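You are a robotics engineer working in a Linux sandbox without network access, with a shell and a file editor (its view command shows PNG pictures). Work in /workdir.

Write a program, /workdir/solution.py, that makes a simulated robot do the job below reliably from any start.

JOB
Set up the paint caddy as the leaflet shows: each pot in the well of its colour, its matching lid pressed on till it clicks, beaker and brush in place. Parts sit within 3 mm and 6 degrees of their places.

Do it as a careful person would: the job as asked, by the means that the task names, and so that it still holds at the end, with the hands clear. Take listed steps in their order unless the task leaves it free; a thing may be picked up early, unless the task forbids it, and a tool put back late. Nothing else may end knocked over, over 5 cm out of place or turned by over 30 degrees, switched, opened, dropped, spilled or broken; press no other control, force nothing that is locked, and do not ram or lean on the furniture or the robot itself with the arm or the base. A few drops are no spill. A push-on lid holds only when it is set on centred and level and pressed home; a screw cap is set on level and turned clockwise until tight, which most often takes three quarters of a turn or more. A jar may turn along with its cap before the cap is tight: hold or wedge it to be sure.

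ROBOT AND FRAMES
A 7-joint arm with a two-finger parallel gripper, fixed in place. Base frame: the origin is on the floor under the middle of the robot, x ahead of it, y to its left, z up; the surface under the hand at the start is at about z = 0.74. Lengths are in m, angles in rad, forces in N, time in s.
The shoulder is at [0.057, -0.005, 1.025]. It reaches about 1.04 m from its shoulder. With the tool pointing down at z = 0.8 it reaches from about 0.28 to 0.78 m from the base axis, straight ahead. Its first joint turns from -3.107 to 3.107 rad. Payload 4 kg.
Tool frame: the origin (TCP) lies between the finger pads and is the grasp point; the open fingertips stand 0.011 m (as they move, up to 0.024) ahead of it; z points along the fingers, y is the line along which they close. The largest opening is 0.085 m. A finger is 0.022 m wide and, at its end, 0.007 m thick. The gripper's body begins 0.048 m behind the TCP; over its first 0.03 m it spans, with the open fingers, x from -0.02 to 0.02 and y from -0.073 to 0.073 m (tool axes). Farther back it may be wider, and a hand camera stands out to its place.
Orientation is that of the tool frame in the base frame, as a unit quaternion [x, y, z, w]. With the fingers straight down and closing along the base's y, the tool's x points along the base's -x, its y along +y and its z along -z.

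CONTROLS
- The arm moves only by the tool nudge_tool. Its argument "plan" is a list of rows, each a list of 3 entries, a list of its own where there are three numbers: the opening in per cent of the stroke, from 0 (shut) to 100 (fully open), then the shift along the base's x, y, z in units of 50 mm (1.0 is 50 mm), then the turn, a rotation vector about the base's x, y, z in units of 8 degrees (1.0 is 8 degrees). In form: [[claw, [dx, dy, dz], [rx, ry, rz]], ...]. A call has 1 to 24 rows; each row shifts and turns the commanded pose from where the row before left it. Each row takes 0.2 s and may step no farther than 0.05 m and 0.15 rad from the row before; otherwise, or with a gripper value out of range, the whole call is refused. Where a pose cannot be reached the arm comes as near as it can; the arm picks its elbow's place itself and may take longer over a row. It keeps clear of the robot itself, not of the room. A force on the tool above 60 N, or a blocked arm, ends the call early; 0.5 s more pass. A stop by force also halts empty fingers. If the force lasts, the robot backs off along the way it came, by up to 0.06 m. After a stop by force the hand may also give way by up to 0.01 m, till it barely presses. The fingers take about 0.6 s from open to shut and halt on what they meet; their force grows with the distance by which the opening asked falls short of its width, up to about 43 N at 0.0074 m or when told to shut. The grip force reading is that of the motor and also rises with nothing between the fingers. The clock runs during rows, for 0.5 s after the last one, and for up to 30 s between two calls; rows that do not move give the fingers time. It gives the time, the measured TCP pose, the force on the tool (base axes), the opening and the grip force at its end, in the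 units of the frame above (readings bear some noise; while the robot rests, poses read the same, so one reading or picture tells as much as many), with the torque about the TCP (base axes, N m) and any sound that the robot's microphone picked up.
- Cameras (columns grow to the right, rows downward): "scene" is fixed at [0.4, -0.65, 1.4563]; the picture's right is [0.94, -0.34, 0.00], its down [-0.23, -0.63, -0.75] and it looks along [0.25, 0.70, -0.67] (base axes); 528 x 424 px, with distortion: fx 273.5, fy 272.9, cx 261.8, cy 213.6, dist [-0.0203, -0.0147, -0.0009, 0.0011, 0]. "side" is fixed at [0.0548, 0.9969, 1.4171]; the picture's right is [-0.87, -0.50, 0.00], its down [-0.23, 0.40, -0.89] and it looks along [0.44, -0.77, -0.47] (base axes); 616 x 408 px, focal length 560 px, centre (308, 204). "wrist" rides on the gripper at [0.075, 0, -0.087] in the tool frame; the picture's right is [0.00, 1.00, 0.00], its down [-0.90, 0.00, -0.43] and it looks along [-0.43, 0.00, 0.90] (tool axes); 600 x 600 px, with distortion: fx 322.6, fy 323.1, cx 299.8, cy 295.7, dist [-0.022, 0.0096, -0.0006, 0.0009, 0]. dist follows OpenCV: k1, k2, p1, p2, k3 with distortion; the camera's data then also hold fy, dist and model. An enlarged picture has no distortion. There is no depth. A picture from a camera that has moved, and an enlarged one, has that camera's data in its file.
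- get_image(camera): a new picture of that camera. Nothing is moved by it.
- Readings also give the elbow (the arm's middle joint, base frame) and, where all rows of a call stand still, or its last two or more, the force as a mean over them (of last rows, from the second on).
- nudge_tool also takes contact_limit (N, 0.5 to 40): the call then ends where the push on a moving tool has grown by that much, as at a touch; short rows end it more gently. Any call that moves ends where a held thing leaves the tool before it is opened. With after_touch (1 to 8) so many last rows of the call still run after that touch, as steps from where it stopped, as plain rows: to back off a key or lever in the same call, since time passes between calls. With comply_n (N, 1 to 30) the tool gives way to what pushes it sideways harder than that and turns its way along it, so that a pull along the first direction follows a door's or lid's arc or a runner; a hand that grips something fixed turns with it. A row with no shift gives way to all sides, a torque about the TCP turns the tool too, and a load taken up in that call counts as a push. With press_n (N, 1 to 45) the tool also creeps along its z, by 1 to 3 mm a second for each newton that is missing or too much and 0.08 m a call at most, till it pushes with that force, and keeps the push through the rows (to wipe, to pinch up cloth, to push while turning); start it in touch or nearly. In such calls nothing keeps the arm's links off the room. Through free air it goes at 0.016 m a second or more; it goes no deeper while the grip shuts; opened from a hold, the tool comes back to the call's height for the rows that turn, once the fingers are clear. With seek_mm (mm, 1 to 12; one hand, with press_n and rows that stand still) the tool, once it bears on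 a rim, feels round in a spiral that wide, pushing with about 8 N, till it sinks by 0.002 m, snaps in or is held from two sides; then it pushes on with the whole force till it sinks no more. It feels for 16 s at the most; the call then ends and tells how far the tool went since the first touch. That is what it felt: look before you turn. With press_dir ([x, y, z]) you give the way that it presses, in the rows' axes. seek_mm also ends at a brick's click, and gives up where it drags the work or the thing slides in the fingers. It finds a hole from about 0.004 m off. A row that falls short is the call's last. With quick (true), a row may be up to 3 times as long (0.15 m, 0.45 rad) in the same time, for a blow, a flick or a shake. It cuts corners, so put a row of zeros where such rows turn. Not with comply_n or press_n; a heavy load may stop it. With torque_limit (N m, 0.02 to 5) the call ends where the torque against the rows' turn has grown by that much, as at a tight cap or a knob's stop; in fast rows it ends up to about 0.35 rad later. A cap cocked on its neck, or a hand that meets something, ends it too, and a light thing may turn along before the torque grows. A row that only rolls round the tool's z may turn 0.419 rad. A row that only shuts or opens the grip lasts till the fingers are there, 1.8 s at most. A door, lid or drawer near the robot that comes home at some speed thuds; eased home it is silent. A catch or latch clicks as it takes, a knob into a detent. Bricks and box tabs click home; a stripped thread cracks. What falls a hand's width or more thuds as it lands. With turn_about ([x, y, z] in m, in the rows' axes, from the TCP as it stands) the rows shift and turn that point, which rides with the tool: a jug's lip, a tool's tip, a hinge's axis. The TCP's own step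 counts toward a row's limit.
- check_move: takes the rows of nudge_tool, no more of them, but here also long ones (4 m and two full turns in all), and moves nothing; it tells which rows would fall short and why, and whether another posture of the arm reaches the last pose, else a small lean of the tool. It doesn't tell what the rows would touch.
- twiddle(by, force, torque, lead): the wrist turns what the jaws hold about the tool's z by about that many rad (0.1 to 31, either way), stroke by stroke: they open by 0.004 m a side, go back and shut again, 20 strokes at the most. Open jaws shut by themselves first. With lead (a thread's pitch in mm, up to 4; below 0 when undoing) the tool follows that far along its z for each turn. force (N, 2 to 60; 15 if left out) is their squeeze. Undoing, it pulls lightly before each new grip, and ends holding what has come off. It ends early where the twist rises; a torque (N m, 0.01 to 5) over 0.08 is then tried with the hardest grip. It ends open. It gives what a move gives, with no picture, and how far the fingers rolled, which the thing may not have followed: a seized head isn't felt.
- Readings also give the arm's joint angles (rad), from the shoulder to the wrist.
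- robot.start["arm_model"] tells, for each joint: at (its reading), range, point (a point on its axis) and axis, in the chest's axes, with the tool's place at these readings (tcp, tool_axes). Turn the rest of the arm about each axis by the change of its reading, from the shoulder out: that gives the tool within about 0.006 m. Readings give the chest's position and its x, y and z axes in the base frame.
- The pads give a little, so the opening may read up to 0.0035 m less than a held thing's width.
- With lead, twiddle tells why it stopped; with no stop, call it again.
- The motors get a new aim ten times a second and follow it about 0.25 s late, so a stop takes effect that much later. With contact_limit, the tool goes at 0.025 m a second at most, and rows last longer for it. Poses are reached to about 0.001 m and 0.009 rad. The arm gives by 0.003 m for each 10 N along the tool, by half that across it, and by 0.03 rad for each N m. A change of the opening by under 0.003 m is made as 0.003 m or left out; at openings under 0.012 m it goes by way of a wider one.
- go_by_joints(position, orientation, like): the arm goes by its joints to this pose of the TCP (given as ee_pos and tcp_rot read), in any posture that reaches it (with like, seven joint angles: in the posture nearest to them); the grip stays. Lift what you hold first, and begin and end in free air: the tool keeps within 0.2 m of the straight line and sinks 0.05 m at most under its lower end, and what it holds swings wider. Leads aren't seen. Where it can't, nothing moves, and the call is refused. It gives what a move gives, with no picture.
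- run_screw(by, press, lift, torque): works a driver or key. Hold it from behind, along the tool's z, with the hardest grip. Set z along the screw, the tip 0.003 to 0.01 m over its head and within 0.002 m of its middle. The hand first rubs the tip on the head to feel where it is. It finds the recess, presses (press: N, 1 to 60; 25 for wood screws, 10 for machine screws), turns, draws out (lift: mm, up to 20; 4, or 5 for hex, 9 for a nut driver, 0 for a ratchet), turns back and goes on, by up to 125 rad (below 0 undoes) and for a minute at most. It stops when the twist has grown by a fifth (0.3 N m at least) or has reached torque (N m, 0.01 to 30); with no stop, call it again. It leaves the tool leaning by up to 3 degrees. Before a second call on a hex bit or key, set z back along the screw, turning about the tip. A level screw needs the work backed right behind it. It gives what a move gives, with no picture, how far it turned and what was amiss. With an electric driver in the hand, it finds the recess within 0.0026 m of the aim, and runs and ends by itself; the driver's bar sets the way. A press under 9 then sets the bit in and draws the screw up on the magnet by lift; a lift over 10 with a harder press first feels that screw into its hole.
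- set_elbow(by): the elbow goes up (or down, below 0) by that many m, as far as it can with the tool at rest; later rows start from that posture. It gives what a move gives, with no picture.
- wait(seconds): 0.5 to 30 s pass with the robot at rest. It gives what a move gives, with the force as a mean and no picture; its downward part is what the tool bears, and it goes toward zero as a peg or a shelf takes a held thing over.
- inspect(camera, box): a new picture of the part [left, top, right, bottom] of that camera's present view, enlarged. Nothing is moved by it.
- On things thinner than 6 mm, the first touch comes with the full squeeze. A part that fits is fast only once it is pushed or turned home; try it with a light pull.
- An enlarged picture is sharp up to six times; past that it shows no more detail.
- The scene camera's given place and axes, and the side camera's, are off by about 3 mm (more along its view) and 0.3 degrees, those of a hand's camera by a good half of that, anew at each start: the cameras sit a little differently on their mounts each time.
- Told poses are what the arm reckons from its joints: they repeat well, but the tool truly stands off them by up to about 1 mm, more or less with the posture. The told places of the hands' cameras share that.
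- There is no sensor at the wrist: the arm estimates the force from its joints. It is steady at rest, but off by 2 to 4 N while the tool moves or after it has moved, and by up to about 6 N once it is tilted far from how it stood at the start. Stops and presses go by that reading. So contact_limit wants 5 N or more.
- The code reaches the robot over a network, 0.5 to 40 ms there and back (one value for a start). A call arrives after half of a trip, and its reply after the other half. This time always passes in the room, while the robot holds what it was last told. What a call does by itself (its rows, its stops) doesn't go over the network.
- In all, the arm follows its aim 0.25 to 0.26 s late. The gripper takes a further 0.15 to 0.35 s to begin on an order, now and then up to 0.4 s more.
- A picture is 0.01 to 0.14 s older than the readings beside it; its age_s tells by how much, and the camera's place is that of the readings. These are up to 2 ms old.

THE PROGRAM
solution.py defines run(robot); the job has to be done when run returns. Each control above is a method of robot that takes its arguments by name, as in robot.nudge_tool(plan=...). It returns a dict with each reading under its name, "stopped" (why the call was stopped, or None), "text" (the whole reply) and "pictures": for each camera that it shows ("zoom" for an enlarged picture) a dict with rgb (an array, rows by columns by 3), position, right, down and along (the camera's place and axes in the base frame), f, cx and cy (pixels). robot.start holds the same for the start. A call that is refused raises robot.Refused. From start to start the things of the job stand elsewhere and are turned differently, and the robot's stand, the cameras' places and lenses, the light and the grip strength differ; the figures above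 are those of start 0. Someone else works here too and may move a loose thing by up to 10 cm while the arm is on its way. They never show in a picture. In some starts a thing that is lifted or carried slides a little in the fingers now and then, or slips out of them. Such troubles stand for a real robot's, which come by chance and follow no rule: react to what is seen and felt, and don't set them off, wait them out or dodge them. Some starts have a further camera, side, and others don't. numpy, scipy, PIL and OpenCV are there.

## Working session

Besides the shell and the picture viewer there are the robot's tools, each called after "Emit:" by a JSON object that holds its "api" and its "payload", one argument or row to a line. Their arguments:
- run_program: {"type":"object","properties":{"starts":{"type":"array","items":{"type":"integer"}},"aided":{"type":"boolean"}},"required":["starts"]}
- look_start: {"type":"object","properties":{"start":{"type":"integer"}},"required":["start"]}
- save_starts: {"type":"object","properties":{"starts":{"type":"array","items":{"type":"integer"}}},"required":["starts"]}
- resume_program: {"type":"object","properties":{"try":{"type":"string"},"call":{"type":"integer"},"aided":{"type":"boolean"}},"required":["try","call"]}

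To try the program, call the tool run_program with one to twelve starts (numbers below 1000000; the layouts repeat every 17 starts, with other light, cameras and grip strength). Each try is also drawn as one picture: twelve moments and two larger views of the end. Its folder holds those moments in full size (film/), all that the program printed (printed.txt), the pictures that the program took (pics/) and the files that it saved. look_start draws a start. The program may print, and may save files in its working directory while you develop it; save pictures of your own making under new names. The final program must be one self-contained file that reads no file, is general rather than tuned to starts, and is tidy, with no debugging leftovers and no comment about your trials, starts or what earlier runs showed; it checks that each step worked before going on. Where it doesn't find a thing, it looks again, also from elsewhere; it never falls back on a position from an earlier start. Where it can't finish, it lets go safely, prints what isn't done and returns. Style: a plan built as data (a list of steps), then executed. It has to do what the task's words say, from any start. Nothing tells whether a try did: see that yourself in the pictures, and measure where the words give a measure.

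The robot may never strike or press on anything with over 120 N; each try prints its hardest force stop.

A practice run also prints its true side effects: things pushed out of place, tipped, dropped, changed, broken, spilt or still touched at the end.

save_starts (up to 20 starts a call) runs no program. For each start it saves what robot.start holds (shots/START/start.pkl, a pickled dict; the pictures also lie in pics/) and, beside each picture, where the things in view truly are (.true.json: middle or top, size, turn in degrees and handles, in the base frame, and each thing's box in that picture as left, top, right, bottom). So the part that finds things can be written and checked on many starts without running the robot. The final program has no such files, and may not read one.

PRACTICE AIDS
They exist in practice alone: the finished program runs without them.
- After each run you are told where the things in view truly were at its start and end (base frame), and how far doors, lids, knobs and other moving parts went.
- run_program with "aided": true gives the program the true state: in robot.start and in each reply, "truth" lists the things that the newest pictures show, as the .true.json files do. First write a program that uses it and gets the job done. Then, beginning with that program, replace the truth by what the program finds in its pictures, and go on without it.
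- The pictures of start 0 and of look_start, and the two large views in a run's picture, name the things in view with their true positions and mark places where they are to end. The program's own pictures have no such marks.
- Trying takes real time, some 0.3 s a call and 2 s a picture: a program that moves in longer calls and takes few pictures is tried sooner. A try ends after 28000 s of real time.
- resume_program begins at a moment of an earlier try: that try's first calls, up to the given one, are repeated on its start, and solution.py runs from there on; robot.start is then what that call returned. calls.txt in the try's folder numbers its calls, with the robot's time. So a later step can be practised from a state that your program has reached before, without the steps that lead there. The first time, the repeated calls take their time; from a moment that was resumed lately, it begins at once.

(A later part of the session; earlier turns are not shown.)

```bash
cd /workdir && sed -n 1,380p parts/b_vision.py
```

```text
# --------------------------------------------------------------------------
# Pictures and edge fitting
# --------------------------------------------------------------------------

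class View:
    """One picture from the hand camera, with a mask of what is hidden in it."""

    def __init__(self, picture, tool):
        self.picture = picture
        self.eye, self.axes = tool.world(CAMERA), tool.rotation @ CAMERA_AXES
        self.image = cv2.GaussianBlur(picture["rgb"].astype(np.float32), (0, 0), 0.8)
        self.clear = np.ones(self.image.shape[:2], np.float32)

    def corrected(self, error):
        """A copy whose camera is shifted and turned in its own axes."""
        view = copy(self)
        view.eye, view.axes = self.eye + self.axes @ error[:3], self.axes @ turn(error[3:])
        return view

    def balanced(self, gain):
        """A copy with its colour channels scaled, in which burnt-out white stays white."""
        view = copy(self)
        view.image = np.minimum(self.image * gain, 255 * gain.min()).astype(np.float32)
        return view

    def project(self, points):
        picture = self.picture
        local = (np.asarray(points, float) - self.eye) @ self.axes
        depth = np.maximum(local[..., 2], 1e-3)
        x, y = np.clip(local[..., 0] / depth, -2, 2), np.clip(local[..., 1] / depth, -2, 2)
        k1, k2, p1, p2, k3 = picture.get("dist", np.zeros(5))
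        r2 = x * x + y * y
        gain = 1 + r2 * (k1 + r2 * (k2 + r2 * k3))
        x, y = (x * gain + 2 * p1 * x * y + p2 * (r2 + 2 * x * x),
                y * gain + 2 * p2 * x * y + p1 * (r2 + 2 * y * y))
        return np.stack([picture["cx"] + picture["f"] * x,
                         picture["cy"] + picture.get("fy", picture["f"]) * y], -1)

    def pixels_per_metre(self, point):
        return self.picture["f"] / max((point - self.eye) @ self.axes[:, 2], 0.02)

    def sample(self, pixels, layer=None):
        """Colours at an array of pixels, rows by columns by two."""
        layer = self.image if layer is None else layer
        if pixels.size == 0:
            return np.zeros(pixels.shape[:2] + layer.shape[2:], np.float32)
        return cv2.remap(layer, pixels.astype(np.float32), None, cv2.INTER_LINEAR)

    def shows(self, pixels):
        return self.sample(pixels, self.clear) > 0.99

    def colours(self, points):
        """The colours of those points that aren't hidden."""
        pixels = self.project(points).reshape(1, -1, 2)
        return self.sample(pixels)[self.shows(pixels)]

    def without(self, blocks, margin=0.001):
        """A copy in which the given convex solids count as hidden."""
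        view = copy(self)
        view.clear = self.clear.copy()
        for block in blocks:
            if np.min((block - self.eye) @ self.axes[:, 2]) > 0.005:
                hull = cv2.convexHull(np.round(self.project(block)).astype(np.int32))
                edge = int(2 * margin * self.pixels_per_metre(block.mean(0))) + 1
                cv2.fillConvexPoly(view.clear, hull, 0)
                cv2.polylines(view.clear, [hull], True, 0, edge)
        return view


@dataclass
class Outline:
    """Points on the edges of a model, with the edges' tangents and whitening."""
    points: np.ndarray
    tangents: np.ndarray
    outward: np.ndarray
    whitening: np.ndarray

    @staticmethod
    def of(pieces):
        columns = [[np.broadcast_to(item, piece[0].shape) for item in piece] for piece in pieces]
        points, tangents, outward, whitening = (np.vstack(c) for c in zip(*columns))
        return Outline(points, tangents, outward, whitening[:, 0])


def thing_outline(thing, eye):
    shape, axis = thing.shape, thing.axis
    radial = spokes(axis, 56 if shape.radius > 0.01 else 32)
    pieces = []
    for radius, place, side, whitening in shape.circles:
        points = thing.centre + place * axis + radius * radial
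        near = np.sum(radial * (eye - points), -1) > 0
        facing = unit(eye - points[0]) @ axis * np.sign(place)
        rim, end_on = near != (facing > 0), abs(facing) > 0.55
        keep = {"near": near, "joint": near, "far": ~near & (facing > 0), "back": near & (facing <= 0.3),
                "front": near & (facing > 0.3), "inside": ~near & (facing > 0.3), "rim": rim,
                "face": np.full(len(near), facing > 0.3), "steep": rim & end_on, "flat": rim & ~end_on}[side]
        outward = axis if side == "joint" else radial[keep]
        pieces.append((points[keep], np.cross(axis, radial[keep]), outward, whitening))
    toward = eye - thing.centre - (eye - thing.centre) @ axis * axis
    if norm(toward) > 1.3 * shape.radius:
        share = shape.radius / norm(toward)
        places = np.arange(*shape.wall, 0.003)[:, None]
        for side in (-1, 1):
            out = share * unit(toward) + side * np.sqrt(1 - share**2) * np.cross(axis, unit(toward))
            pieces.append((thing.centre + places * axis + shape.radius * out, axis, out, 0))
    return Outline.of(pieces)


def caddy_outline(caddy):
    radial = spokes(UP, 48)
    circles = [(well, RING_RADIUS) for well in WELLS] + [(RECESS, RECESS_RADIUS)]
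    pieces = [(caddy.world([*place, CADDY_TOP]) + radius * radial, np.cross(UP, radial), radial, 0)
              for place, radius in circles]
    for out, along in ((X, Y), (-X, Y), (Y, X), (-Y, X)):
        half_out, half_along = np.abs(out[:2]) @ CADDY_HALF, along[:2] @ CADDY_HALF
        places = np.arange(0.004 - half_along, half_along, 0.008)[:, None]
        pieces.append((caddy.world(out * half_out + places * along + UP * CADDY_TOP),
                       caddy.rotation @ along, caddy.rotation @ out, 0))
    return Outline.of(pieces)


def find_edges(view, outline, reach, grain=1.0):
    """Search across each outline point, reach grains both ways, for an edge. A grain is so many pixels.

    Returns the points that show, their normals in grains per pixel, the edge
    pixels and a weight from 0 to 1 for how clear each edge is.
    """
    pixels = view.project(outline.points)
    tangents = unit(view.project(outline.points + 1e-4 * outline.tangents) - pixels)
    normals = tangents[:, ::-1] * [1, -1]
    outward = np.sum(normals * (view.project(outline.points + 1e-4 * outline.outward) - pixels), -1)
    normals *= np.where(outward < 0, -1, 1)[:, None]
    steps = np.arange(-reach - 1, reach + 1.01, 0.5)
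    normals, tangents = grain * normals, grain * tangents
    track = pixels[:, None] + steps[:, None] * normals[:, None]
    shown = view.shows(track)
    left, middle, right = (view.sample(track + shift * tangents[:, None]) for shift in (-1.5, 0, 1.5))
    profile = (left + middle + right) / 3
    slope, slant = profile[:, 2:] - profile[:, :-2], (right - left)[:, 1:-1] / 3
    strength = norm(slope) / (0.5 + profile.mean((1, 2))[:, None] / 250)
    wrong_way = outline.whitening[:, None] * slope[..., 2] < 0
    strength[wrong_way | ~shown[:, 2:] | ~shown[:, :-2]] = 0
    before, here, after = strength[:, :-2], strength[:, 1:-1], strength[:, 2:]
    peaks = np.where((here >= before) & (here >= after) & (before * after > 0), here, 0)
    best = np.argmax(np.sqrt(peaks) * np.exp(-0.5 * (steps[2:-2] / reach)**2), 1)
    rows = np.arange(len(best))
    a, b, c = before[rows, best], here[rows, best], after[rows, best]
    offsets = steps[2:-2][best] + np.clip(0.25 * (c - a) / np.maximum(2 * b - a - c, 1e-6), -0.5, 0.5)
    askew = norm(slant[rows, best + 1]) / (norm(slope[rows, best + 1]) + 1e-6)
    weights = peaks[rows, best]**2 / (peaks[rows, best]**2 + 16) / (1 + (askew / 0.4)**4)
    keep = shown[:, len(steps) // 2]
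    return (outline.points[keep], normals[keep] / grain**2,
            (pixels + offsets[:, None] * normals)[keep], weights[keep])


def fit_motion(views, outline_in, pivot, freedoms, reaches, blur=0.0):
    """Move a model rigidly until its outline lies on the pictures' edges.

    outline_in(view, rotation, shift) gives the moved model's outline. Each
    freedom is (shift, turn about pivot), scaled to its likely size. Edges may be
    as soft as blur. Returns the motion, the share of shown points that lie on an
    edge, and their number.
    """
    freedoms = np.array([np.concatenate(f) for f in freedoms], float)
    amounts = np.zeros(len(freedoms))

    def motion():
        shift, spin = np.split(amounts @ freedoms, 2)
        rotation = turn(spin)
        return rotation, pivot + shift - rotation @ pivot

    for reach in reaches:
        rotation, shift = motion()
        slopes, misses, weights = [], [], []
        for view in views:
            grain = max(1.0, blur * view.pixels_per_metre(pivot))
            pixel_reach = max(1.5, round(2 * reach * view.pixels_per_metre(pivot) / grain) / 2)
            points, normals, found, weight = find_edges(view, outline_in(view, rotation, shift), pixel_reach, grain)
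            pixels = view.project(points)
            arms = points - (rotation @ pivot + shift)
            moves = [1e-3 * (f[:3] + np.cross(f[3:], arms)) for f in freedoms]
            slopes.append(np.stack([1e3 * np.sum((view.project(points + m) - pixels) * normals, -1)
                                    for m in moves], -1))
            misses.append(np.sum((found - pixels) * normals, -1))
            weights.append(weight)
        slopes, misses, weights = np.vstack(slopes), np.concatenate(misses), np.concatenate(weights)
        if len(misses) < 12:
            return rotation, shift, 0.0, 0
        step = np.zeros(len(freedoms))
        for spread in (pixel_reach, pixel_reach / 2, pixel_reach / 4, 0, 0):
            trust = weights / (1 + ((misses - slopes @ step) / max(spread, 0.7))**2)**2
            weighted = slopes.T * trust
            step = np.linalg.solve(weighted @ slopes + np.eye(len(step)), weighted @ misses - amounts)
        amounts += step
    on_edge = weights * (np.abs(misses - slopes @ step) < 1.0)
    return (*motion(), on_edge.mean(), len(on_edge))


def sliding(*directions, size=0.01):
    return [(size * d, np.zeros(3)) for d in directions]


def turning(*axes, size=0.1):
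    return [(np.zeros(3), size * a) for a in axes]


def fit_thing(views, thing, freedoms, reaches, blur=0.0):
    def outline_in(view, rotation, shift):
        return thing_outline(thing.moved(rotation, shift), view.eye)

    rotation, shift, score, _ = fit_motion(views, outline_in, thing.centre, freedoms, reaches, blur)
    return replace(thing.moved(rotation, shift), score=score)


def fit_held(view, tool, held):
    """Fit a part in the fingers, in tool axes; it counts as slid only if that suits clearly better."""
    views, (x, y, z) = [view.without([tool.world(PALM)])], tool.rotation.T
    firm = sliding(x, size=0.001) + sliding(y, z, size=0.0003) + turning(y, size=0.005)
    if held.kind == "brush":
        firm += turning(z, size=0.01)
        free, slides = sliding(z, size=0.0005), corners(np.arange(-0.009, 0.01, 0.003), [0], [0])
    else:
        free, slides = sliding(z, size=0.003), corners((-0.004, 0, 0.004), [0], (0, 0.004, 0.008))
    free += firm + sliding(x, size=0.003) + turning(y, size=0.04)
    seen = fit_thing(views, tool.carried(held), firm, (0.0015, 0.001, 0.0007, 0.0007))
    if seen.score < 0.72:
        guesses = [tool.carried(replace(held, centre=held.centre + slide, axis=turn(Y * dip) @ held.axis))
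                   for slide in slides for dip in (-0.15, 0, 0.15)]
        slid = max((fit_thing(views, guess, free, (0.002, 0.001, 0.0007, 0.0007)) for guess in guesses),
                   key=lambda fit: fit.score)
        if slid.score > seen.score + 0.12:
            seen = slid
    return tool.relative(seen)


def fit_caddy(views, caddy, free_height=True, reaches=(0.004, 0.002, 0.001, 0.0007)):
    def moved(rotation, shift):
        x, y, z = rotation @ caddy.position + shift
        return Frame(x, y, caddy.yaw + heading(rotation[:, 0]), z)

    freedoms = sliding(X, Y) + turning(UP) + sliding(UP, size=0.001 if free_height else 1e-6)
    rotation, shift, score, count = fit_motion(
        views, lambda _, *motion: caddy_outline(moved(*motion)),
        caddy.world(UP * CADDY_TOP), freedoms, reaches)
    return replace(moved(rotation, shift), score=score * min(1, count / 80))


def fit_mount(views, caddies):
    """The hand camera's mounting error, from views of the caddy all round.

    Also returns how far the views still disagree, in units of the arm's own error.
    """
    mount_size, arm_size = np.repeat([0.003, 0.003], 3), np.repeat([0.0004, 0.001], 3)
    edges = [find_edges(view, caddy_outline(caddy), 2) for view, caddy in zip(views, caddies)]

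    def misses(unknowns):
        place, mount, arm = unknowns[:3], unknowns[3:9], unknowns[9:].reshape(-1, 6)
        parts = [unknowns[3:]]
        for view, caddy, (points, normals, found, weights), own in zip(views, caddies, edges, arm):
            view = view.corrected(mount * mount_size + own * arm_size)
            pixels = view.project(Frame(*place).world(caddy.local(points)))
            miss = np.sum((pixels - found) * normals, -1)
            parts.append(weights * np.arcsinh(2 * miss) / 2)
        return np.concatenate(parts)

    first = np.r_[caddies[0].x, caddies[0].y, caddies[0].yaw, np.zeros(6 + 6 * len(views))]
    unknowns = least_squares(misses, first, x_scale="jac").x
    return unknowns[3:9] * mount_size, np.abs(unknowns[9:]).max()


# --------------------------------------------------------------------------
# Finding things in plan views
# --------------------------------------------------------------------------

class Plan:
    """A grid over part of the table, onto which pictures are laid flat."""

    CELL = 0.0015

    def __init__(self, low, high, cell=CELL):
        self.low, self.cell = np.array(low[:2], float), cell
        axes = [np.arange(a, b, cell) for a, b in zip(low[:2], high[:2])]
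        self.grid = np.stack(np.meshgrid(*axes), -1)

    @staticmethod
    def around(point, half):
        return Plan(point[:2] - half, point[:2] + half)

    def fuse(self, views, height, respond):
        """Average respond(image, shown) -> (answers, weight) over the views."""
        points = np.dstack([self.grid, np.full(self.grid.shape[:2], height)])
        total, weights = None, np.zeros(self.grid.shape[:2], np.float32)
        for view in views:
            rows, columns = np.nonzero(view.shows(view.project(points[::8, ::8])))
            if len(rows) == 0:
                continue
            part = np.s_[8 * rows.min():8 * rows.max() + 8, 8 * columns.min():8 * columns.max() + 8]
            pixels = view.project(points[part])
            shown = cv2.erode(view.shows(pixels).astype(np.float32), np.ones((5, 5)))
            answers, weight = respond(view.sample(pixels), shown)
            if total is None:
                total = np.zeros((len(answers), *weights.shape), np.float32)
            total[(slice(None), *part)] += answers
            weights[part] += weight
        return None if total is None else total / np.maximum(weights, 0.8)

    def peaks(self, answer, least, spacing, count):
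        size = int(spacing / self.cell) * 2 + 1
        rows, columns = np.nonzero((answer >= cv2.dilate(answer, np.ones((size, size)))) & (answer > least))
        order = np.argsort(-answer[rows, columns])[:count]
        return [(rows[k], columns[k]) for k in order]

    def bars(self, answer, yaws, length, inside, outside):
        """The best contrast between two sets of strips at each cell, and its yaw.

        Strips are (offset to the left of the yaw, half width).
        """
        size = int(0.55 * length / self.cell) + 2
        y, x = np.mgrid[-size:size + 1, -size:size + 1] * self.cell
        best, best_yaw = np.full(answer.shape, -1.0, np.float32), np.zeros(answer.shape)
        for yaw in yaws:
            along, left = x * np.cos(yaw) + y * np.sin(yaw), y * np.cos(yaw) - x * np.sin(yaw)
            plus, minus = (sum((np.abs(along) < length / 2) & (np.abs(left - offset) < half)
                               for offset, half in strips) for strips in (inside, outside))
            contrast = cv2.filter2D(answer, -1, (plus / plus.sum() - minus / minus.sum()).astype(np.float32))
            best_yaw[contrast > best] = yaw
            best = np.maximum(best, contrast)
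        return best, best_yaw

    def lookup(self, answer, points):
        cells = (points[..., :2] - self.low) / self.cell
        flat = cv2.remap(answer, cells.reshape(len(cells), -1, 2).astype(np.float32), None, cv2.INTER_LINEAR)
        return flat.reshape(points.shape[:-1])


def edge_field(image, shown):
    """Edge direction as a doubled angle, with a strength that saturates at 1."""
    dx = cv2.Sobel(image, cv2.CV_32F, 1, 0, scale=0.125)
    dy = cv2.Sobel(image, cv2.CV_32F, 0, 1, scale=0.125)
    xx, yy, xy = (dx * dx).sum(-1), (dy * dy).sum(-1), (dx * dy).sum(-1)
    gain = shown / (xx + yy + (3 + image.mean(-1) / 30)**2)
    return (xx - yy) * gain, 2 * xy * gain


def ring_kernel(radius):
    """A thin ring of unit sum, and the angle of each of its cells."""
    size = int(radius / Plan.CELL) + 2
    y, x = np.mgrid[-size:size + 1, -size:size + 1]
    ring = np.maximum(0, 1 - np.abs(np.hypot(x, y) - radius / Plan.CELL))
    return (ring / ring.sum()).astype(np.float32), np.arctan2(y, x).astype(np.float32)


def round_edges(*radii):
    """A response to circular edges of the given radii."""
    def respond(image, shown):
        cosine, sine = edge_field(image, shown)
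        answers = []
        for radius in radii:
            ring, angle = ring_kernel(radius)
            answers.append(cv2.filter2D(cosine, -1, ring * np.cos(2 * angle))
                           + cv2.filter2D(sine, -1, ring * np.sin(2 * angle)))
        return np.array(answers), cv2.filter2D(shown, -1, ring)
    return respond


def white_rims(image, shown):
    """A response to the white neck of an open pot."""
    blue = image[..., 2]
    ridge = blue - cv2.morphologyEx(blue, cv2.MORPH_OPEN, cv2.getStructuringElement(cv2.MORPH_ELLIPSE, (9, 9)))
    ridge = shown * ridge**2 / (ridge**2 + 30**2)
    ring = ring_kernel(0.0152)[0]
    answer = cv2.filter2D(ridge, -1, ring) - cv2.filter2D(ridge, -1, ring_kernel(0.006)[0]) / 2
    return answer[None], cv2.filter2D(shown, -1, ring)


def find_caddy(views, plan):
    """The likeliest place of the caddy's pattern of rings and holes, or None."""
    answers = plan.fuse(views, CADDY_TOP, round_edges(WELL_RADIUS, RECESS_RADIUS, RING_RADIUS))
```

```bash
cd /workdir && sed -n 380,700p parts/b_vision.py; cat t35.py; cat ed.py; cat build.sh
```

```text
    answers = plan.fuse(views, CADDY_TOP, round_edges(WELL_RADIUS, RECESS_RADIUS, RING_RADIUS))
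    if answers is None:
        return None
    wells = cv2.dilate((answers[0] + answers[2]) / 2, np.ones((3, 3)))
    recess = cv2.dilate(answers[1], np.ones((3, 3)))
    yaws = np.radians(np.arange(0, 360, 1.5))
    pattern = np.array([[*place, 0] for place in WELLS + [RECESS]])
    pattern = np.einsum("yij,pj->ypi", turn(yaws[:, None] * UP), pattern)[..., :2]
    guesses = []
    for cell in plan.peaks(wells, 0.15, 0.02, 10):
        for anchor in range(len(WELLS)):
            origins = plan.grid[cell] - pattern[:, anchor]
            places = origins[:, None] + pattern
            merit = plan.lookup(wells, places[:, :-1]).sum(1) + plan.lookup(recess, places[:, -1:])[:, 0]
            k = merit.argmax()
            guesses.append(Frame(*origins[k], wrap(yaws[k]), score=merit[k]))
    distinct = []
    for guess in sorted(guesses, key=lambda g: -g.score):
        if all(np.hypot(guess.x - g.x, guess.y - g.y) > 0.01 or abs(wrap(guess.yaw - g.yaw)) > 0.1
               for g in distinct):
            distinct.append(guess)
    fits = [fit_caddy(views, guess, False, (0.005, 0.003, 0.002, 0.001)) for guess in distinct[:4]]
    return max(fits, key=lambda f: f.score, default=None)


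def find_sheet(views):
    """The middle of the leaflet's lower edge, heading away from its face, or None."""
    def white(image, shown):
        least = image.min(-1)
        return (shown * (least > 0.78 * image.max(-1)) * (least > 110))[None], shown

    plan = Plan((-0.3, -1.1), (1.15, 1.1), 0.005)
    answer = plan.fuse(views, TABLE + 0.004, white)
    edges, yaws = plan.bars(answer[0], np.radians(np.arange(0, 360, 2.5)), SHEET_WIDTH,
                            [(0.010, 0.010)], [(-0.015, 0.015)])
    facing = np.sum(level(yaws + np.pi / 2)[..., :2] * unit(plan.grid), -1) > 0.5
    for cell in plan.peaks(edges * facing, 0.25, 0.1, 1):
        return Frame(*plan.grid[cell], yaws[cell] + np.pi / 2, score=edges[cell])
    return None


# --------------------------------------------------------------------------
# Colours, and telling the parts apart
# --------------------------------------------------------------------------

CLEAR, FAIR, FAINT = 0.6, 0.36, 0.2
ENDS = {  # the closed end along the axis, radii to look between, its most unevenness, how squarely it must face
    "lid": (1, (0.011, 0.0172), 0.135, 0.5), "beaker": (-1, (0.015, 0.0238), 0.43, 0.3),
}
TABLE_COLOUR = np.array([170.0, 140.0, 100.0])
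COLOURS = {  # hue in degrees, strength, paleness; spreads of strength, across the hue and of paleness
    "turmeric": (42, 0.74, -0.06, 0.19, 0.13, 0.09), "paprika": (2, 0.62, -0.03, 0.21, 0.022, 0.10),
    "cinnamon": (15, 0.38, 0.13, 0.13, 0.022, 0.10), "spinach": (107, 0.41, 0.11, 0.14, 0.045, 0.10),
    "beetroot": (-62, 0.38, 0.10, 0.13, 0.055, 0.10), "charcoal": (-104, 0.06, 0.28, 0.065, 0.065, 0.13),
    "beaker": (-131, 0.40, -0.02, 0.20, 0.035, 0.12), "brush": (16, 0.79, -0.06, 0.12, 0.07, 0.10),
    "white": (40, 0.05, 0.70, 0.25, 0.14, 0.17),
}


def white_balance(views, caddy):
    """The gains that undo the light's colour and strength, judged by the table round the caddy."""
    span = np.arange(-0.3, 0.3, 0.015)
    points = caddy.world(corners(span, span, (TABLE,)))
    return TABLE_COLOUR / np.median(np.vstack([view.colours(points) for view in views]), 0)


def mismatch(colours, name):
    """How many spreads a colour lies from a named one, by measures that glare and shade change little."""
    hue, strength, paleness, *spreads = COLOURS[name]
    red, green, blue = np.moveaxis((colours / 255)**2.2, -1, 0)
    chroma = red - (green + blue) / 2 + 0.866j * (green - blue)
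    tint = chroma / np.sqrt(np.abs(chroma) + 1e-9) * np.exp(-1j * np.radians(hue))
    offsets = tint.real - strength, tint.imag, colours.min(-1) / 255 - np.abs(tint) / 2 - paleness
    return np.sqrt(sum((offset / spread)**2 for offset, spread in zip(offsets, spreads)))


def likeness(colours, name):
    return np.exp(-mismatch(colours, name)**2 / 8)


def read_colour(views, points_for):
    """The usual colour at points_for(eye) over the views, or None if none shows them."""
    seen = []
    for view in views:
        points = points_for(view.eye)
        colours = view.colours(points)
        if len(colours) > len(points) / 3:
            seen.append(np.median(colours, 0))
    return np.median(seen, 0) if seen else None


def band(thing, places, eye):
    """Three rows of points along a part's wall, side by side as the eye sees them."""
    across = np.cross(thing.axis, unit(eye - thing.centre))
    near = np.cross(across, thing.axis) / max(norm(across), 0.5)
    rows = thing.shape.radius * (0.85 * near + np.array([-0.5, 0, 0.5])[:, None] * unit(across))
    return thing.centre + np.asarray(places)[:, None] * thing.axis + rows[:, None]


def painted_points(thing, eye):
    """Points at which a part shows its colour to the eye: on its top or inside if light falls there."""
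    least_facing = 0.9 if thing.axis[2] < 0.7 else 0.6
    if thing.kind == "lid":
        least_facing -= 0.3
    if thing.kind == "brush" or unit(eye - thing.centre) @ thing.axis < least_facing:
        return band(thing, np.linspace(*thing.shape.wall, 10)[1:-1], eye).reshape(-1, 3)
    radius, place = {"pot": (0.007, 0.018), "lid": (0.012, 0.006), "beaker": (0.016, 0.031)}[thing.kind]
    return thing.centre + place * thing.axis + np.vstack([r * spokes(thing.axis, 12) for r in (radius, radius / 2)])


def views_of(views, thing):
    """The views that show most of a part's outline."""
    shown = [view.shows(view.project(thing_outline(thing, view.eye).points)[None]) for view in views]
    return [view for view, points in zip(views, shown) if points.sum() > points.size / 2]


def along_handle(views, brush):
    """The middle of the brush, shifted along its axis till its handle covers the orange that shows."""
    places = np.arange(-0.14, 0.10, 0.001)
    gain = np.zeros(len(places))
    for view in views:
        pixels = view.project(band(brush, places, view.eye))
        gain += view.shows(pixels).all(0) * (likeness(view.sample(pixels), "brush").max(0) - 0.35)
    shifts = np.arange(-0.05, 0.05, 0.001)
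    covered = np.abs(places - shifts[:, None] + 0.020) < 0.055
    return brush.centre + shifts[np.argmax(covered @ gain - 50 * np.abs(shifts))] * brush.axis


def end_vote(view, thing):
    """1 if the view bears out which end of a lid or beaker is the even, closed one, -1 if it belies it, else 0."""
    closed, radii, uneven, least_facing = ENDS[thing.kind]
    facing = unit(view.eye - thing.centre) @ thing.axis
    face = thing.centre + np.sign(facing) * thing.shape.length / 2 * thing.axis
    pixels = view.project(face + np.linspace(*radii, 8)[:, None, None] * spokes(thing.axis, 32))
    light = np.log(view.sample(pixels) + 20)[:, view.shows(pixels).all(0)]
    if abs(facing) < least_facing or light.shape[1] < 12:
        return 0
    return closed * np.sign(facing) * np.sign(uneven - np.median(np.ptp(light, axis=0).mean(-1)))


def examine(views, guess, freedoms=None, reaches=(0.004, 0.002, 0.001)):
    """Fit a part to the views that show it, and read its colour. It keeps its height unless told otherwise."""
    views = views_of(views, guess)
    if not views:
        return replace(guess, score=0.0)
    freedoms = freedoms or sliding(X, Y) + ([] if guess.plumb else turning(UP, size=0.2))
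    thing = fit_thing(views, guess, freedoms, reaches, blur=0.0009)
    if thing.kind in ENDS and sum(end_vote(view, thing) for view in views) < 0:
        thing = fit_thing(views, replace(thing, axis=-thing.axis), freedoms, (0.002, 0.001), blur=0.0009)
    if thing.kind == "brush":
        middle = along_handle(views, thing)
        guesses = [replace(thing, centre=middle + shift * thing.axis) for shift in (-0.005, 0.0, 0.005)]
        thing = max([thing] + [fit_thing(views, guess, freedoms, (0.003, 0.002, 0.001), blur=0.0009)
                               for guess in guesses], key=lambda fit: fit.score)
        ferrule = read_colour(views, lambda eye: band(thing, np.linspace(*thing.shape.neck[1], 6), eye)[1])
        thing.score *= 0.8 if ferrule is None else mismatch(ferrule, "white") < 2.8
    colour = read_colour(views, lambda eye: painted_points(thing, eye))
    return replace(thing, colour=colour, score=0.0 if colour is None else thing.score)


def merit(thing, paint):
    """How well a sighting suits a part of this paint: above FAIR for a real one."""
    if thing.colour is None or (paint and paint != min(PAINTS, key=lambda name: mismatch(thing.colour, name))):
        return 0.0
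    return thing.score - 0.025 * mismatch(thing.colour, paint or thing.kind)**2


def brush_guesses(views, plan):
    """Places and headings at which an orange bar lies on the table."""
    def orange(image, shown):
        return (shown * likeness(image, "brush"))[None], shown

    height = TABLE + SHAPES["brush"].radius
    answer = plan.fuse(views, height, orange)
    if answer is None:
        return []
    bars, yaws = plan.bars(answer[0], np.radians(np.arange(0, 180, 7.5)), 0.11,
                           [(0, 0.006)], [(-0.014, 0.004), (0.014, 0.004)])
    return [Thing("brush", np.array([*plan.grid[cell], height]) + 0.020 * axis, axis)
            for cell in plan.peaks(bars, 0.08, 0.04, 3) for axis in (level(yaws[cell]), -level(yaws[cell]))]


def find_things(views, plan, kind):
    """The matches for a kind of part that rests on the table in the usual way."""
    shape = SHAPES[kind]
    if kind == "brush":
        guesses = brush_guesses(views, plan)
    else:
        respond = white_rims if kind == "pot" else round_edges(shape.radius - 0.001)
        answer = plan.fuse(views, TABLE + shape.length - 0.001, respond)
        cells = [] if answer is None else plan.peaks(answer[0], 0.2, 0.015, 24)
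        guesses = [Thing(kind, np.array([*plan.grid[cell], 0.0])).on(TABLE) for cell in cells]
    return [thing for thing in (examine(views, guess) for guess in guesses) if thing.score > FAINT]


def read_rings(views, caddy):
    """The paint of each well's ring, in the order of WELLS."""
    colours = [read_colour(views, lambda _: caddy.world([*well, CADDY_TOP]) + 0.0245 * spokes(UP, 24))
               for well in WELLS]
    if any(colour is None for colour in colours):
        return None
    _, order = linear_sum_assignment([[mismatch(c, paint) for paint in PAINTS] for c in colours])
    return [PAINTS[k] for k in order]


# --------------------------------------------------------------------------
# Finding a part that has fallen, however it lies
# --------------------------------------------------------------------------

def over_table(view):
    """1 for the pixels within the table's outline, else 0."""
    wood = (norm(unit(view.image) - unit(TABLE_COLOUR)) < 0.13).astype(np.uint8)
    wood = cv2.morphologyEx(wood, cv2.MORPH_CLOSE, np.ones((7, 7)))
    region = np.zeros(wood.shape, np.float32)
    for contour in cv2.findContours(wood, cv2.RETR_EXTERNAL, cv2.CHAIN_APPROX_SIMPLE)[0]:
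        if cv2.contourArea(contour) > 0.01 * wood.size:
            cv2.fillConvexPoly(region, cv2.convexHull(contour), 1)
    return region


def standing_out(view, name):
    """How much each pixel is of a named colour and unlike most of the picture; 0 where hidden or off the table."""
    levels = (np.log2(view.image + 16) * 4).astype(int).clip(16, 35) - 16
    bins = np.ravel_multi_index(np.moveaxis(levels, -1, 0), (20, 20, 20))
    shares = np.bincount(bins.ravel(), view.clear.ravel(), 20**3) / view.clear.sum()
    rarity = 1 / (1 + (shares[bins] / 0.018)**2)
    return (view.clear * over_table(view) * likeness(view.image, name) * rarity).astype(np.float32)


def colour_cover(views, part):
    """A function of middles and axes that tells how well such poses cover the part's colours."""
    shape = part.shape
    bands = [(part.colour_name, shape.radius, shape.wall, 36)] + ([("white", *shape.neck, 12)] if shape.neck else [])
    layers = [[standing_out(view, name) for view in views] for name, *_ in bands]

    def cover(centres, axes):
        first = unit(np.cross(axes, [0.3, 0.5, 0.8]))
        frames = np.stack([first, np.cross(axes, first), axes], 1)
        total = 0.0
        for (_, radius, span, count), band_layers in zip(bands, layers):
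            coil = 0.8 * radius * level(2.4 * np.arange(count)) + np.linspace(*span, count)[:, None] * UP
            pixels = [view.project(centres[:, None] + coil @ frames) for view in views]
            covered = sum(view.sample(p, layer) for view, p, layer in zip(views, pixels, band_layers))
            shown = sum(view.sample(p, view.clear) for view, p in zip(views, pixels))
            total += (covered / (shown + 0.7)).sum(1)
        return total / sum(count for *_, count in bands)
    return cover


def fallen_guesses(views, plan, part, cover):
    """Rough poses for a part, by hill climbing from the patches of its colour."""
    def patches(image, shown):
        size = (int(part.shape.radius / plan.cell) + 2,) * 2
        return cv2.blur(shown * image, size)[None], cv2.blur(shown, size)

    marked, seeds = [copy(view) for view in views], []
    for view in marked:
        view.image = standing_out(view, part.colour_name)
    for height in TABLE + np.arange(0.01, 0.08, 0.015):
        answer = plan.fuse(marked, height, patches)
        seeds += [] if answer is None else [[*plan.grid[c], height] for c in plan.peaks(answer[0], 0.1, 0.02, 8)]
    if not seeds:
        return []
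    random, centres = np.random.default_rng(0), np.repeat(seeds, 20, 0)
    axes, values = unit(random.normal(size=centres.shape)), np.zeros(len(centres))
    for stride in np.geomspace(0.008, 0.001, 70):
        new_centres = centres + stride * random.normal(size=centres.shape)
        new_axes = unit(axes + 2 * stride / max(part.shape.length, 0.04) * random.normal(size=axes.shape))
        new_centres[:, 2] = np.clip(new_centres[:, 2], TABLE + part.shape.half_height(new_axes), TABLE + 0.086)
        new_values = cover(new_centres, new_axes)
        better = new_values > values
        centres[better], axes[better], values[better] = new_centres[better], new_axes[better], new_values[better]
    guesses = []
    for k in np.argsort(-values):
        near = [guess for guess in guesses if norm((guess.centre - centres[k])[:2]) < 0.03]
        if len(guesses) < 24 and len(near) < 5 and all(abs(guess.axis @ axes[k]) < 0.95 for guess in near):
            guesses.append(replace(part, centre=centres[k], axis=axes[k]))
    return guesses


def settlings(views, thing):
    """A freely fitted part, and the same set plumb or level on the table or the caddy, which is likelier."""
    options = [replace(thing, score=thing.score - 0.08)] if len(views_of(views, thing)) > 1 else []
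    for axis in (np.sign(thing.axis[2]) * UP, unit(thing.axis * [1, 1, 0])):
        exact = replace(thing, axis=axis)
        if axis @ thing.axis > 0.95:
            options += [examine(views, exact.on(floor)) for floor in FLOORS if abs(exact.bottom - floor) < 0.008]
    return options


def find_fallen(views, plan, part, known):
    """The fair matches for a part in any pose and at any height, the best first; known things aren't it."""
    masked = [view.without([thing.hull() for thing in known], 0.0005) for view in views]
    cover, found = colour_cover(masked, part), []
    for guess in fallen_guesses(masked, plan, part, cover):
        for axis in (guess.axis, -guess.axis) + (() if part.kind == "brush" else (UP, -UP)):
            freedoms = sliding(X, Y, UP) + turning(*spokes(axis, 4)[:2], size=0.3)
            thing = examine(views, replace(guess, axis=axis), freedoms, (0.005, 0.004, 0.003, 0.002, 0.001))
            if merit(thing, part.paint) > FAIR:
                found += [option for option in settlings(views, thing) if merit(option, part.paint) > FAIR - 0.04]
    rated = [(cover(thing.centre[None], thing.axis[None])[0], thing) for thing in found]
    rated.sort(key=lambda pair: -pair[0] - merit(pair[1], part.paint))
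    return [thing for covered, thing in rated if covered > 0.2]
from replay import *
ims=[]
def uneven(view,thing):
    closed, radii, un, least_facing = ENDS[thing.kind]
    facing = unit(view.eye - thing.centre) @ thing.axis
    face = thing.centre + np.sign(facing) * thing.shape.length / 2 * thing.axis
    pixels = view.project(face + np.linspace(*radii, 8)[:, None, None] * spokes(thing.axis, 32))
    light = np.log(view.sample(pixels) + 20)[:, view.shows(pixels).all(0)]
    return round(float(facing),2),light.shape[1],round(float(np.median(np.ptp(light, axis=0).mean(-1))),3) if light.shape[1] else None
if __name__=='__main__':
  for run,c,paint in (('runs/025_start1301',[.509,-.324,.7468],'cinnamon'),('runs/025_start1305',[.635,-.234,.7468],'beetroot')):
    t=Thing('lid',np.array(c),paint=paint); k=0
    for f in sorted(glob.glob(run+'/pics/*_wrist.png'),key=lambda f:int(os.path.basename(f).split('_')[0]))[10:]:
        v=wview(f,0.054)
        if norm(v.eye-t.centre)<0.27 and views_of([v],t) and k<6:
            e=fit_thing([v],t,sliding(X,Y),(0.004,0.002,0.001),blur=0.0009)
            if e.score<0.3: continue
            k+=1; print(os.path.basename(f),round(float(norm(v.eye-t.centre)),2),np.round(1000*e.centre),round(float(e.score),2),uneven(v,e)); ims.append(crop(v,[e],e.centre,0.035,230))
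  R=replay('runs/026_start1301',lambda d:20<d['n']<135); prev=None; last=None
  for n,r in R.items():
    t=r.scene.loose.get('turmeric lid')
    if t is not None and prev is not None and norm(t.centre-prev.centre)>0.004:
        print(n,r.step,np.round(1000*t.centre),t.score,t.colour,merit(t,t.paint),last.n,last.step)
        v=masked(last).balanced(last.gain); ims.append(crop(v,[t],t.centre,0.05,230))
    prev=t; last=r
  while len(ims)%6: ims.append(np.zeros_like(ims[0]))
  cv2.imwrite('/tmp/m.png',np.vstack([np.hstack(ims[k:k+6]) for k in range(0,len(ims),6)]))
def sub(path, a, b):
    path='/workdir/parts/'+path
    s=open(path).read(); assert s.count(a)==1,(path,a,s.count(a)); open(path,'w').write(s.replace(a,b))
def between(path, a, z, b):
    """replace from the start of a up to (not incl.) z"""
    path='/workdir/parts/'+path
    s=open(path).read(); assert s.count(a)==1,(path,a,s.count(a)); i=s.index(a); j=len(s) if z is None else s.index(z,i+1); open(path,'w').write(s[:i]+b+s[j:])
A,B,C,D,E='a_model.py','b_vision.py','c_arm.py','d_scene.py','e_job.py'
#!/bin/bash
cd /workdir
if [ "$1" = final ]; then cat parts/[a-y]*.py > solution.py; else cat parts/*.py > solution.py; fi
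if [ "$1" = drop ]; then echo "$2" >> solution.py; cat parts/drop.txt >> solution.py; fi
python3 -c "import ast;ast.parse(open('solution.py').read())" && python3 -c "import solution" && wc -l solution.py
```

```bash
cd /workdir && cat replay.py; cat t22.py; cat cmp.py; cat mkfall.py; cat parts/z_dev.py; ls runs | tail -40
```

```text
from dev import *
import re, pickle
vec=lambda s:np.array([float(x) for x in s.split()])
class Rec: pass
def old_replay(run):
    log=open(run+'/log.txt').read()
    ns=[int(l.split()[0]) for l in open(run+'/calls.txt') if 'get_image' in l]
    out={}
    for n,f in zip(ns,sorted(glob.glob(run+'/pics/*_wrist.png'))[1:]):
        r=Rec(); r.n=n; r.file=f; p=load(f); R=turn(np.array([0.4,-0.9,-3.3])/1000)@camera_pose(p)[1]@CAMERA_AXES.T
        r.pose=Pose.of({'ee_pos':vec(re.findall(r'\[ *%d [^\n]* p \[(.*?)\]'%(n-1),log)[0])/1000,'tcp_rot':Rotation.from_matrix(R).as_quat()}); r.view=View(p,r.pose)
        r.width=float(re.findall(r'\[ *%d [^\n]* w ([0-9.]+)'%(n-1),log)[0])/1000
        r.held=r.seen=None
        for m in re.finditer(r'\[ *%d +[0-9.]+\] (held0|sight) (?:(\w+) )?(pot|lid|beaker|brush) c \[(.*?)\] ax \[(.*?)\]'%n,log):
            t=Thing(m.group(3),vec(m.group(4))/1000,unit(vec(m.group(5))),m.group(2) or '')
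            setattr(r,'held' if m.group(1)=='held0' else 'seen',t)
        out[n]=r
    return out
def replay(run,want=lambda d:True):
    f=open(run+'/looks.pkl','rb'); out={}
    for png in sorted(glob.glob(run+'/pics/*_wrist.png'),key=lambda f:int(os.path.basename(f).split('_')[0]))[1:]:
        try: d=pickle.load(f)
        except EOFError: break
        if not want(d): continue
        r=Rec(); r.__dict__.update(d); r.file=png; r.view=told_view(load(png)); r.view.eye,r.view.axes=d['eye'],d['axes']; r.pose=Pose(*d['pose'])
        T=lambda t:None if t is None else Thing(**t)
        r.held=T(d['held']); r.scene=Scene(); r.scene.caddy=d['caddy'] and Frame(*d['caddy']); r.scene.sheet=d['sheet'] and Frame(*d['sheet'])
        r.scene.loose={k:T(t) for k,t in d['loose'].items()}; r.scene.placed={k:T(t) for k,t in d['placed'].items()}
        out[r.n]=r
    return out
def masked(r): return r.view.without([r.pose.world(b) for b in finger_blocks(r.width)+[PALM]],0.0015)
def crop(v,things,centre,half=0.032,size=300):
    h=int(half*v.pixels_per_metre(centre)); u=v.project(centre).astype(int).clip(0,599); k=max(1,int(np.ceil(size/(2*h))))
    im=show(v,[thing_outline(t,v.eye) for t in things],k); im=cv2.copyMakeBorder(im,h*k,h*k,h*k,h*k,0)
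    return cv2.resize(im[u[1]*k:(u[1]+2*h)*k,u[0]*k:(u[0]+2*h)*k],(size,size),interpolation=cv2.INTER_AREA)
def gain_of(run):
    fan=[masked(r) for r in replay(run,lambda d:d['caller'][-1:]==['survey']).values()]
    c=next(r.scene.caddy for r in replay(run,lambda d:d['caller'][-1:]==['sight'] and d['n']<40).values())
    return white_balance(fan[:6],c)
from replay import *
from multiprocessing import Pool
def one(c):
    run,ns,g,t=c; t=Thing(**t); rs=list(replay(run,lambda d:d['n'] in ns).values()); vs=[masked(r).balanced(g) for r in rs]; sc=rs[0].scene; sc.loose.pop(t.name,None); plan=Plan.around(t.centre+[0.03,0.02,0],0.25)
    known=[u for u in sc.things() if merit(examine(vs,u),u.paint)>CLEAR]; t0=time.time()
    F=[f for f in find_fallen(vs,plan,t,known) if sc.could_rest(f)]; cov=colour_cover([v.without([u.hull() for u in known],0.0005) for v in vs],t)
    d=lambda f:'%.0fmm %.0f° m%.2f c%.2f'%(1000*norm(f.centre-t.centre),np.degrees(angle_between(f.axis,t.axis)),merit(f,f.paint),cov(f.centre[None],f.axis[None])[0])
    other=[f for f in F if norm(f.centre-t.centre)>0.015]
    return f"{t.name[:4]}{t.kind[0]} "+('MISS' if not F else d(F[0]))+(' [%s]'%d(other[0]) if other else '')
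if __name__=='__main__': print(' | '.join(Pool(2).map(one,pickle.load(open('fall.pkl','rb')))))
a=open('/tmp/before.txt').read().strip().split(' | '); b=open('/tmp/after.txt').read().strip().split(' | ')
import re
bad=lambda s:'MISS' in s or int(re.search(r'(\d+)mm',s).group(1))>4 or int(re.search(r'(\d+)°',s).group(1))>15
print(sum(map(bad,a)),sum(map(bad,b)))
for k,(x,y) in enumerate(zip(a,b)):
    if bad(x) != bad(y): print(k,x,'->',y)
from replay import *
C=[]
for run in sys.argv[1:]:
    A=replay(run,lambda d:d['caller'][-1:] in (['sight'],['search'])); ns=sorted(A); g=getattr(A[ns[0]],'gain',None); g=gain_of(run) if g is None else g; log=open(run+'/log.txt').read(); done=[]
    for m in re.finditer(r'\[ *(\d+) +[\d.]+\] FOUND (?:(\w+) )?(pot|lid|beaker|brush) c \[(.*?)\] ax \[(.*?)\].*merit (\S+)',log):
        n=int(m.group(1)); t=Thing(m.group(3),vec(m.group(4))/1000,unit(vec(m.group(5))),m.group(2) or '')
        if float(m.group(6))<0.43 or any(norm(t.centre-d)<0.01 for d in done) or n==523: continue
        done.append(t.centre); k=ns.index(n); C.append((run,ns[k-2:k+1],g,dict(vars(t))))
if 'runs/017_start6' in sys.argv:
    run='runs/017_start6'; ns=sorted(replay(run,lambda d:216<d['n']<236 and d['caller'][-1:]==['search']))
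    for s in (ns[:3],ns[3:6]): C.append((run,s,gain_of(run),dict(vars(Thing('lid',np.array([0.465,-0.3845,0.792]),unit(np.array([.88,.48,0])),'turmeric')))))
pickle.dump(C,open('fall.pkl','wb')); print(len(C))


# ---- dev logging ----
import time as _time, json as _json, traceback as _tb
np.set_printoptions(precision=1, suppress=True, linewidth=200)
_LOG = []
_S = {'n': 0, 't': 0.0, 'truth': {}}
def _log(*a):
    with open('log.txt', 'a') as f:
        f.write(f"[{_S['n']:3d} {_S['t']:6.1f}] " + ' '.join(str(x) for x in a) + '\n')
class _Proxy:
    def __init__(s, r):
        s._r = r; s.start = r.start; s.Refused = r.Refused
    def __getattr__(s, name):
        f = getattr(s._r, name)
        def call(**kw):
            _S['n'] += 1
            try:
                r = f(**kw)
            except s._r.Refused as e:
                _log('REFUSED', name, e); raise
            for t in r.get('truth') or []:
                _S['truth'][t['name']] = t
            if 'ee_pos' in r:
                _S['t'] = r.get('time', 0)
                _log(' ', name[:5], len(kw.get('plan', [])), 'G' if 'contact_limit' in kw else '', 'p', 1000 * np.array(r['ee_pos']), 'F', np.array(r['contact_force']),
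                     f"w {1000*r['gripper_width']:.1f} g {r['gripper_force']:.0f}", 'q', np.array(r['joint angles']), r.get('heard') or '', ('STOP ' + r['stopped'][:110]) if r['stopped'] else '')
            return r
        return call
def _wrap(owner, name, after=None, before=None):
    f = owner[name] if isinstance(owner, dict) else getattr(owner, name)
    def g(*a, **k):
        if before: before(*a, **k)
        r = f(*a, **k)
        if after: after(r, *a, **k)
        return r
    if isinstance(owner, dict): owner[name] = g
    else: setattr(owner, name, g)
def _th(t):
    return 'None' if t is None else f"{t.name} c {1000*t.centre} ax {np.degrees(t.axis)} sc {t.score:.2f}" + ('' if t.colour is None else f" merit {merit(t, t.paint):.2f}")
def _po(p):
    return 'None' if p is None else f"{1000*p.position} tw {np.degrees(p.twist):.0f} pi {np.degrees(p.pitch):.1f} ro {np.degrees(p.roll):.1f} reach {1000*p.reach:.0f}"
def _cad(c):
    return f"{1000*c.position} yaw {np.degrees(c.yaw):.2f} sc {c.score:.2f}"
import pickle as _pickle
def _dump(r, arm):
    j = _S.get('job')
    with open('looks.pkl', 'ab') as f:
        d = lambda t: None if t is None else dict(vars(t))
        fr = lambda c: None if c is None else (c.x, c.y, c.yaw, c.lift)
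        _pickle.dump(dict(n=_S['n'], eye=r.eye, axes=r.axes, pose=(arm.pose.position, arm.pose.yaw, arm.pose.pitch, arm.pose.roll), width=arm.width, step=_S.get('step'),
            caller=[f.name for f in _tb.extract_stack() if f.name in ('sight', 'line_up', 'place', 'pick', 'search', 'survey', 'review', 'is_home', 'press_with_fingertips')],
            held=d(j.held), gain=arm.colour_gain, caddy=fr(j.scene.caddy), sheet=fr(j.scene.sheet), loose={k: d(t) for k, t in j.scene.loose.items()}, placed={k: d(t) for k, t in j.scene.placed.items()}), f)
_wrap(Arm, 'look', after=_dump)
_wrap(Job, 'survey', before=lambda j: _S.update(job=j))
_wrap(Job, 'carry_out', before=lambda j, s: _S.update(step=s.name))
_wrap(Job, 'carry_out', before=lambda j, s: _log('=== STEP', s.name))
_wrap(Job, 'sight', after=lambda r, j, t: _log('sight', _th(r)))
_wrap(Job, 'measure_held', after=lambda r, j, v: _log('held ', _th(j.held)), before=lambda j, v: _log('held0', _th(j.held)))
_wrap(Job, 'track_caddy', after=lambda r, j, v: _log('caddy', r, _cad(j.scene.caddy)))
_wrap(Job, 'line_up', after=lambda r, j, s: _log('seat', _po(r)))
_wrap(Job, 'approach', after=lambda r, j, s: _log('grip', _po(r[1])))
_wrap(Job, 'lower', after=lambda r, *a: _log('lower short', round(1000 * r, 1)))
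_wrap(Job, 'press', after=lambda r, *a, **k: _log('press', r))
_wrap(Job, 'check', after=lambda r, j, s, *a: _log('check', r, s.name, (1000 * (j.scene.placed[s.name].centre - s.goal.centre), round(float(j.scene.placed[s.name].score), 2)) if s.name in j.scene.placed else ''))
_wrap(Job, 'survey', after=lambda r, j: _log('survey', 1000 * j.arm.mount_error, 'sheet', j.scene.sheet, '\n   ' + '\n   '.join(_th(t) for t in j.scene.loose.values())))
_wrap(Job, 'search', before=lambda j, p: _log('SEARCH', p.name, j.scene.last_seen.get(p.name)), after=lambda r, j, p: _log('FOUND', _th(j.scene.loose[p.name])))
_wrap(globals(), 'find_fallen', after=lambda r, v, pl, p, k: _log('fallen', len(r), *['\n      ' + _th(t) + ' rest %d' % _S['job'].scene.could_rest(t) for k, t in enumerate(r) if all(norm(t.centre - u.centre) > 0.002 or t.axis @ u.axis < 0.98 for u in r[:k])][:5]))
_wrap(globals(), 'best_rest', after=lambda r, *a: _log('rest', round(float(r[0]), 1), _po(r[1]), _th(r[2])))
_wrap(Job, 'untangle', before=lambda j: _log('UNTANGLE'))
_wrap(Job, 'put_aside', before=lambda j, *a: _log('ASIDE'))
_wrap(globals(), 'fit_mount', after=lambda r, *a: _log('mount', 1000 * r[0], round(r[1], 2)))
_wrap(globals(), 'best_grip', after=lambda r, sc, t, g: _log('best_grip', _po(r), 'strain', round(float(strain(sc, r, t)), 1)))
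_wrap(globals(), 'best_seat', after=lambda r, *a: None)
_work = Job.work
def _work2(j):
    try: _work(j)
    except Exception:
        _log(_tb.format_exc()); raise
Job.work = _work2
_print = print
def print(*a):
    _log('PRINT', *a)
    if not str(a[0]).startswith('Setback'): _print(*[str(x)[:140] for x in a])
    else: _S['sb'] = _S.get('sb', 0) + 1
_run = run
def run(robot):
    t0 = _time.time()
    try:
        _run(_Proxy(robot))
    except Exception:
        _log(_tb.format_exc()); _print(_tb.format_exc()[-600:])
    _print(f"setbacks {_S.get('sb', 0)} calls {_S['n']} robot time {_S['t']:.0f} real {_time.time()-t0:.0f}")
021_start36
021_start43
021_start46
021_start49
022_start44
022_start48
022_start53
022_start60
023_start200
023_start201
023_start202
023_start203
023_start204
023_start205
023_start206
023_start207
023_start208
023_start209
023_start210
023_start211
024_start212
024_start213
024_start214
024_start215
024_start216
024_start217
025_start1301
025_start1302
025_start1303
025_start1304
025_start1305
025_start1306
025_start1307
025_start1308
025_start1309
025_start1310
025_start1311
025_start1312
026_start1301
026_start1305
```

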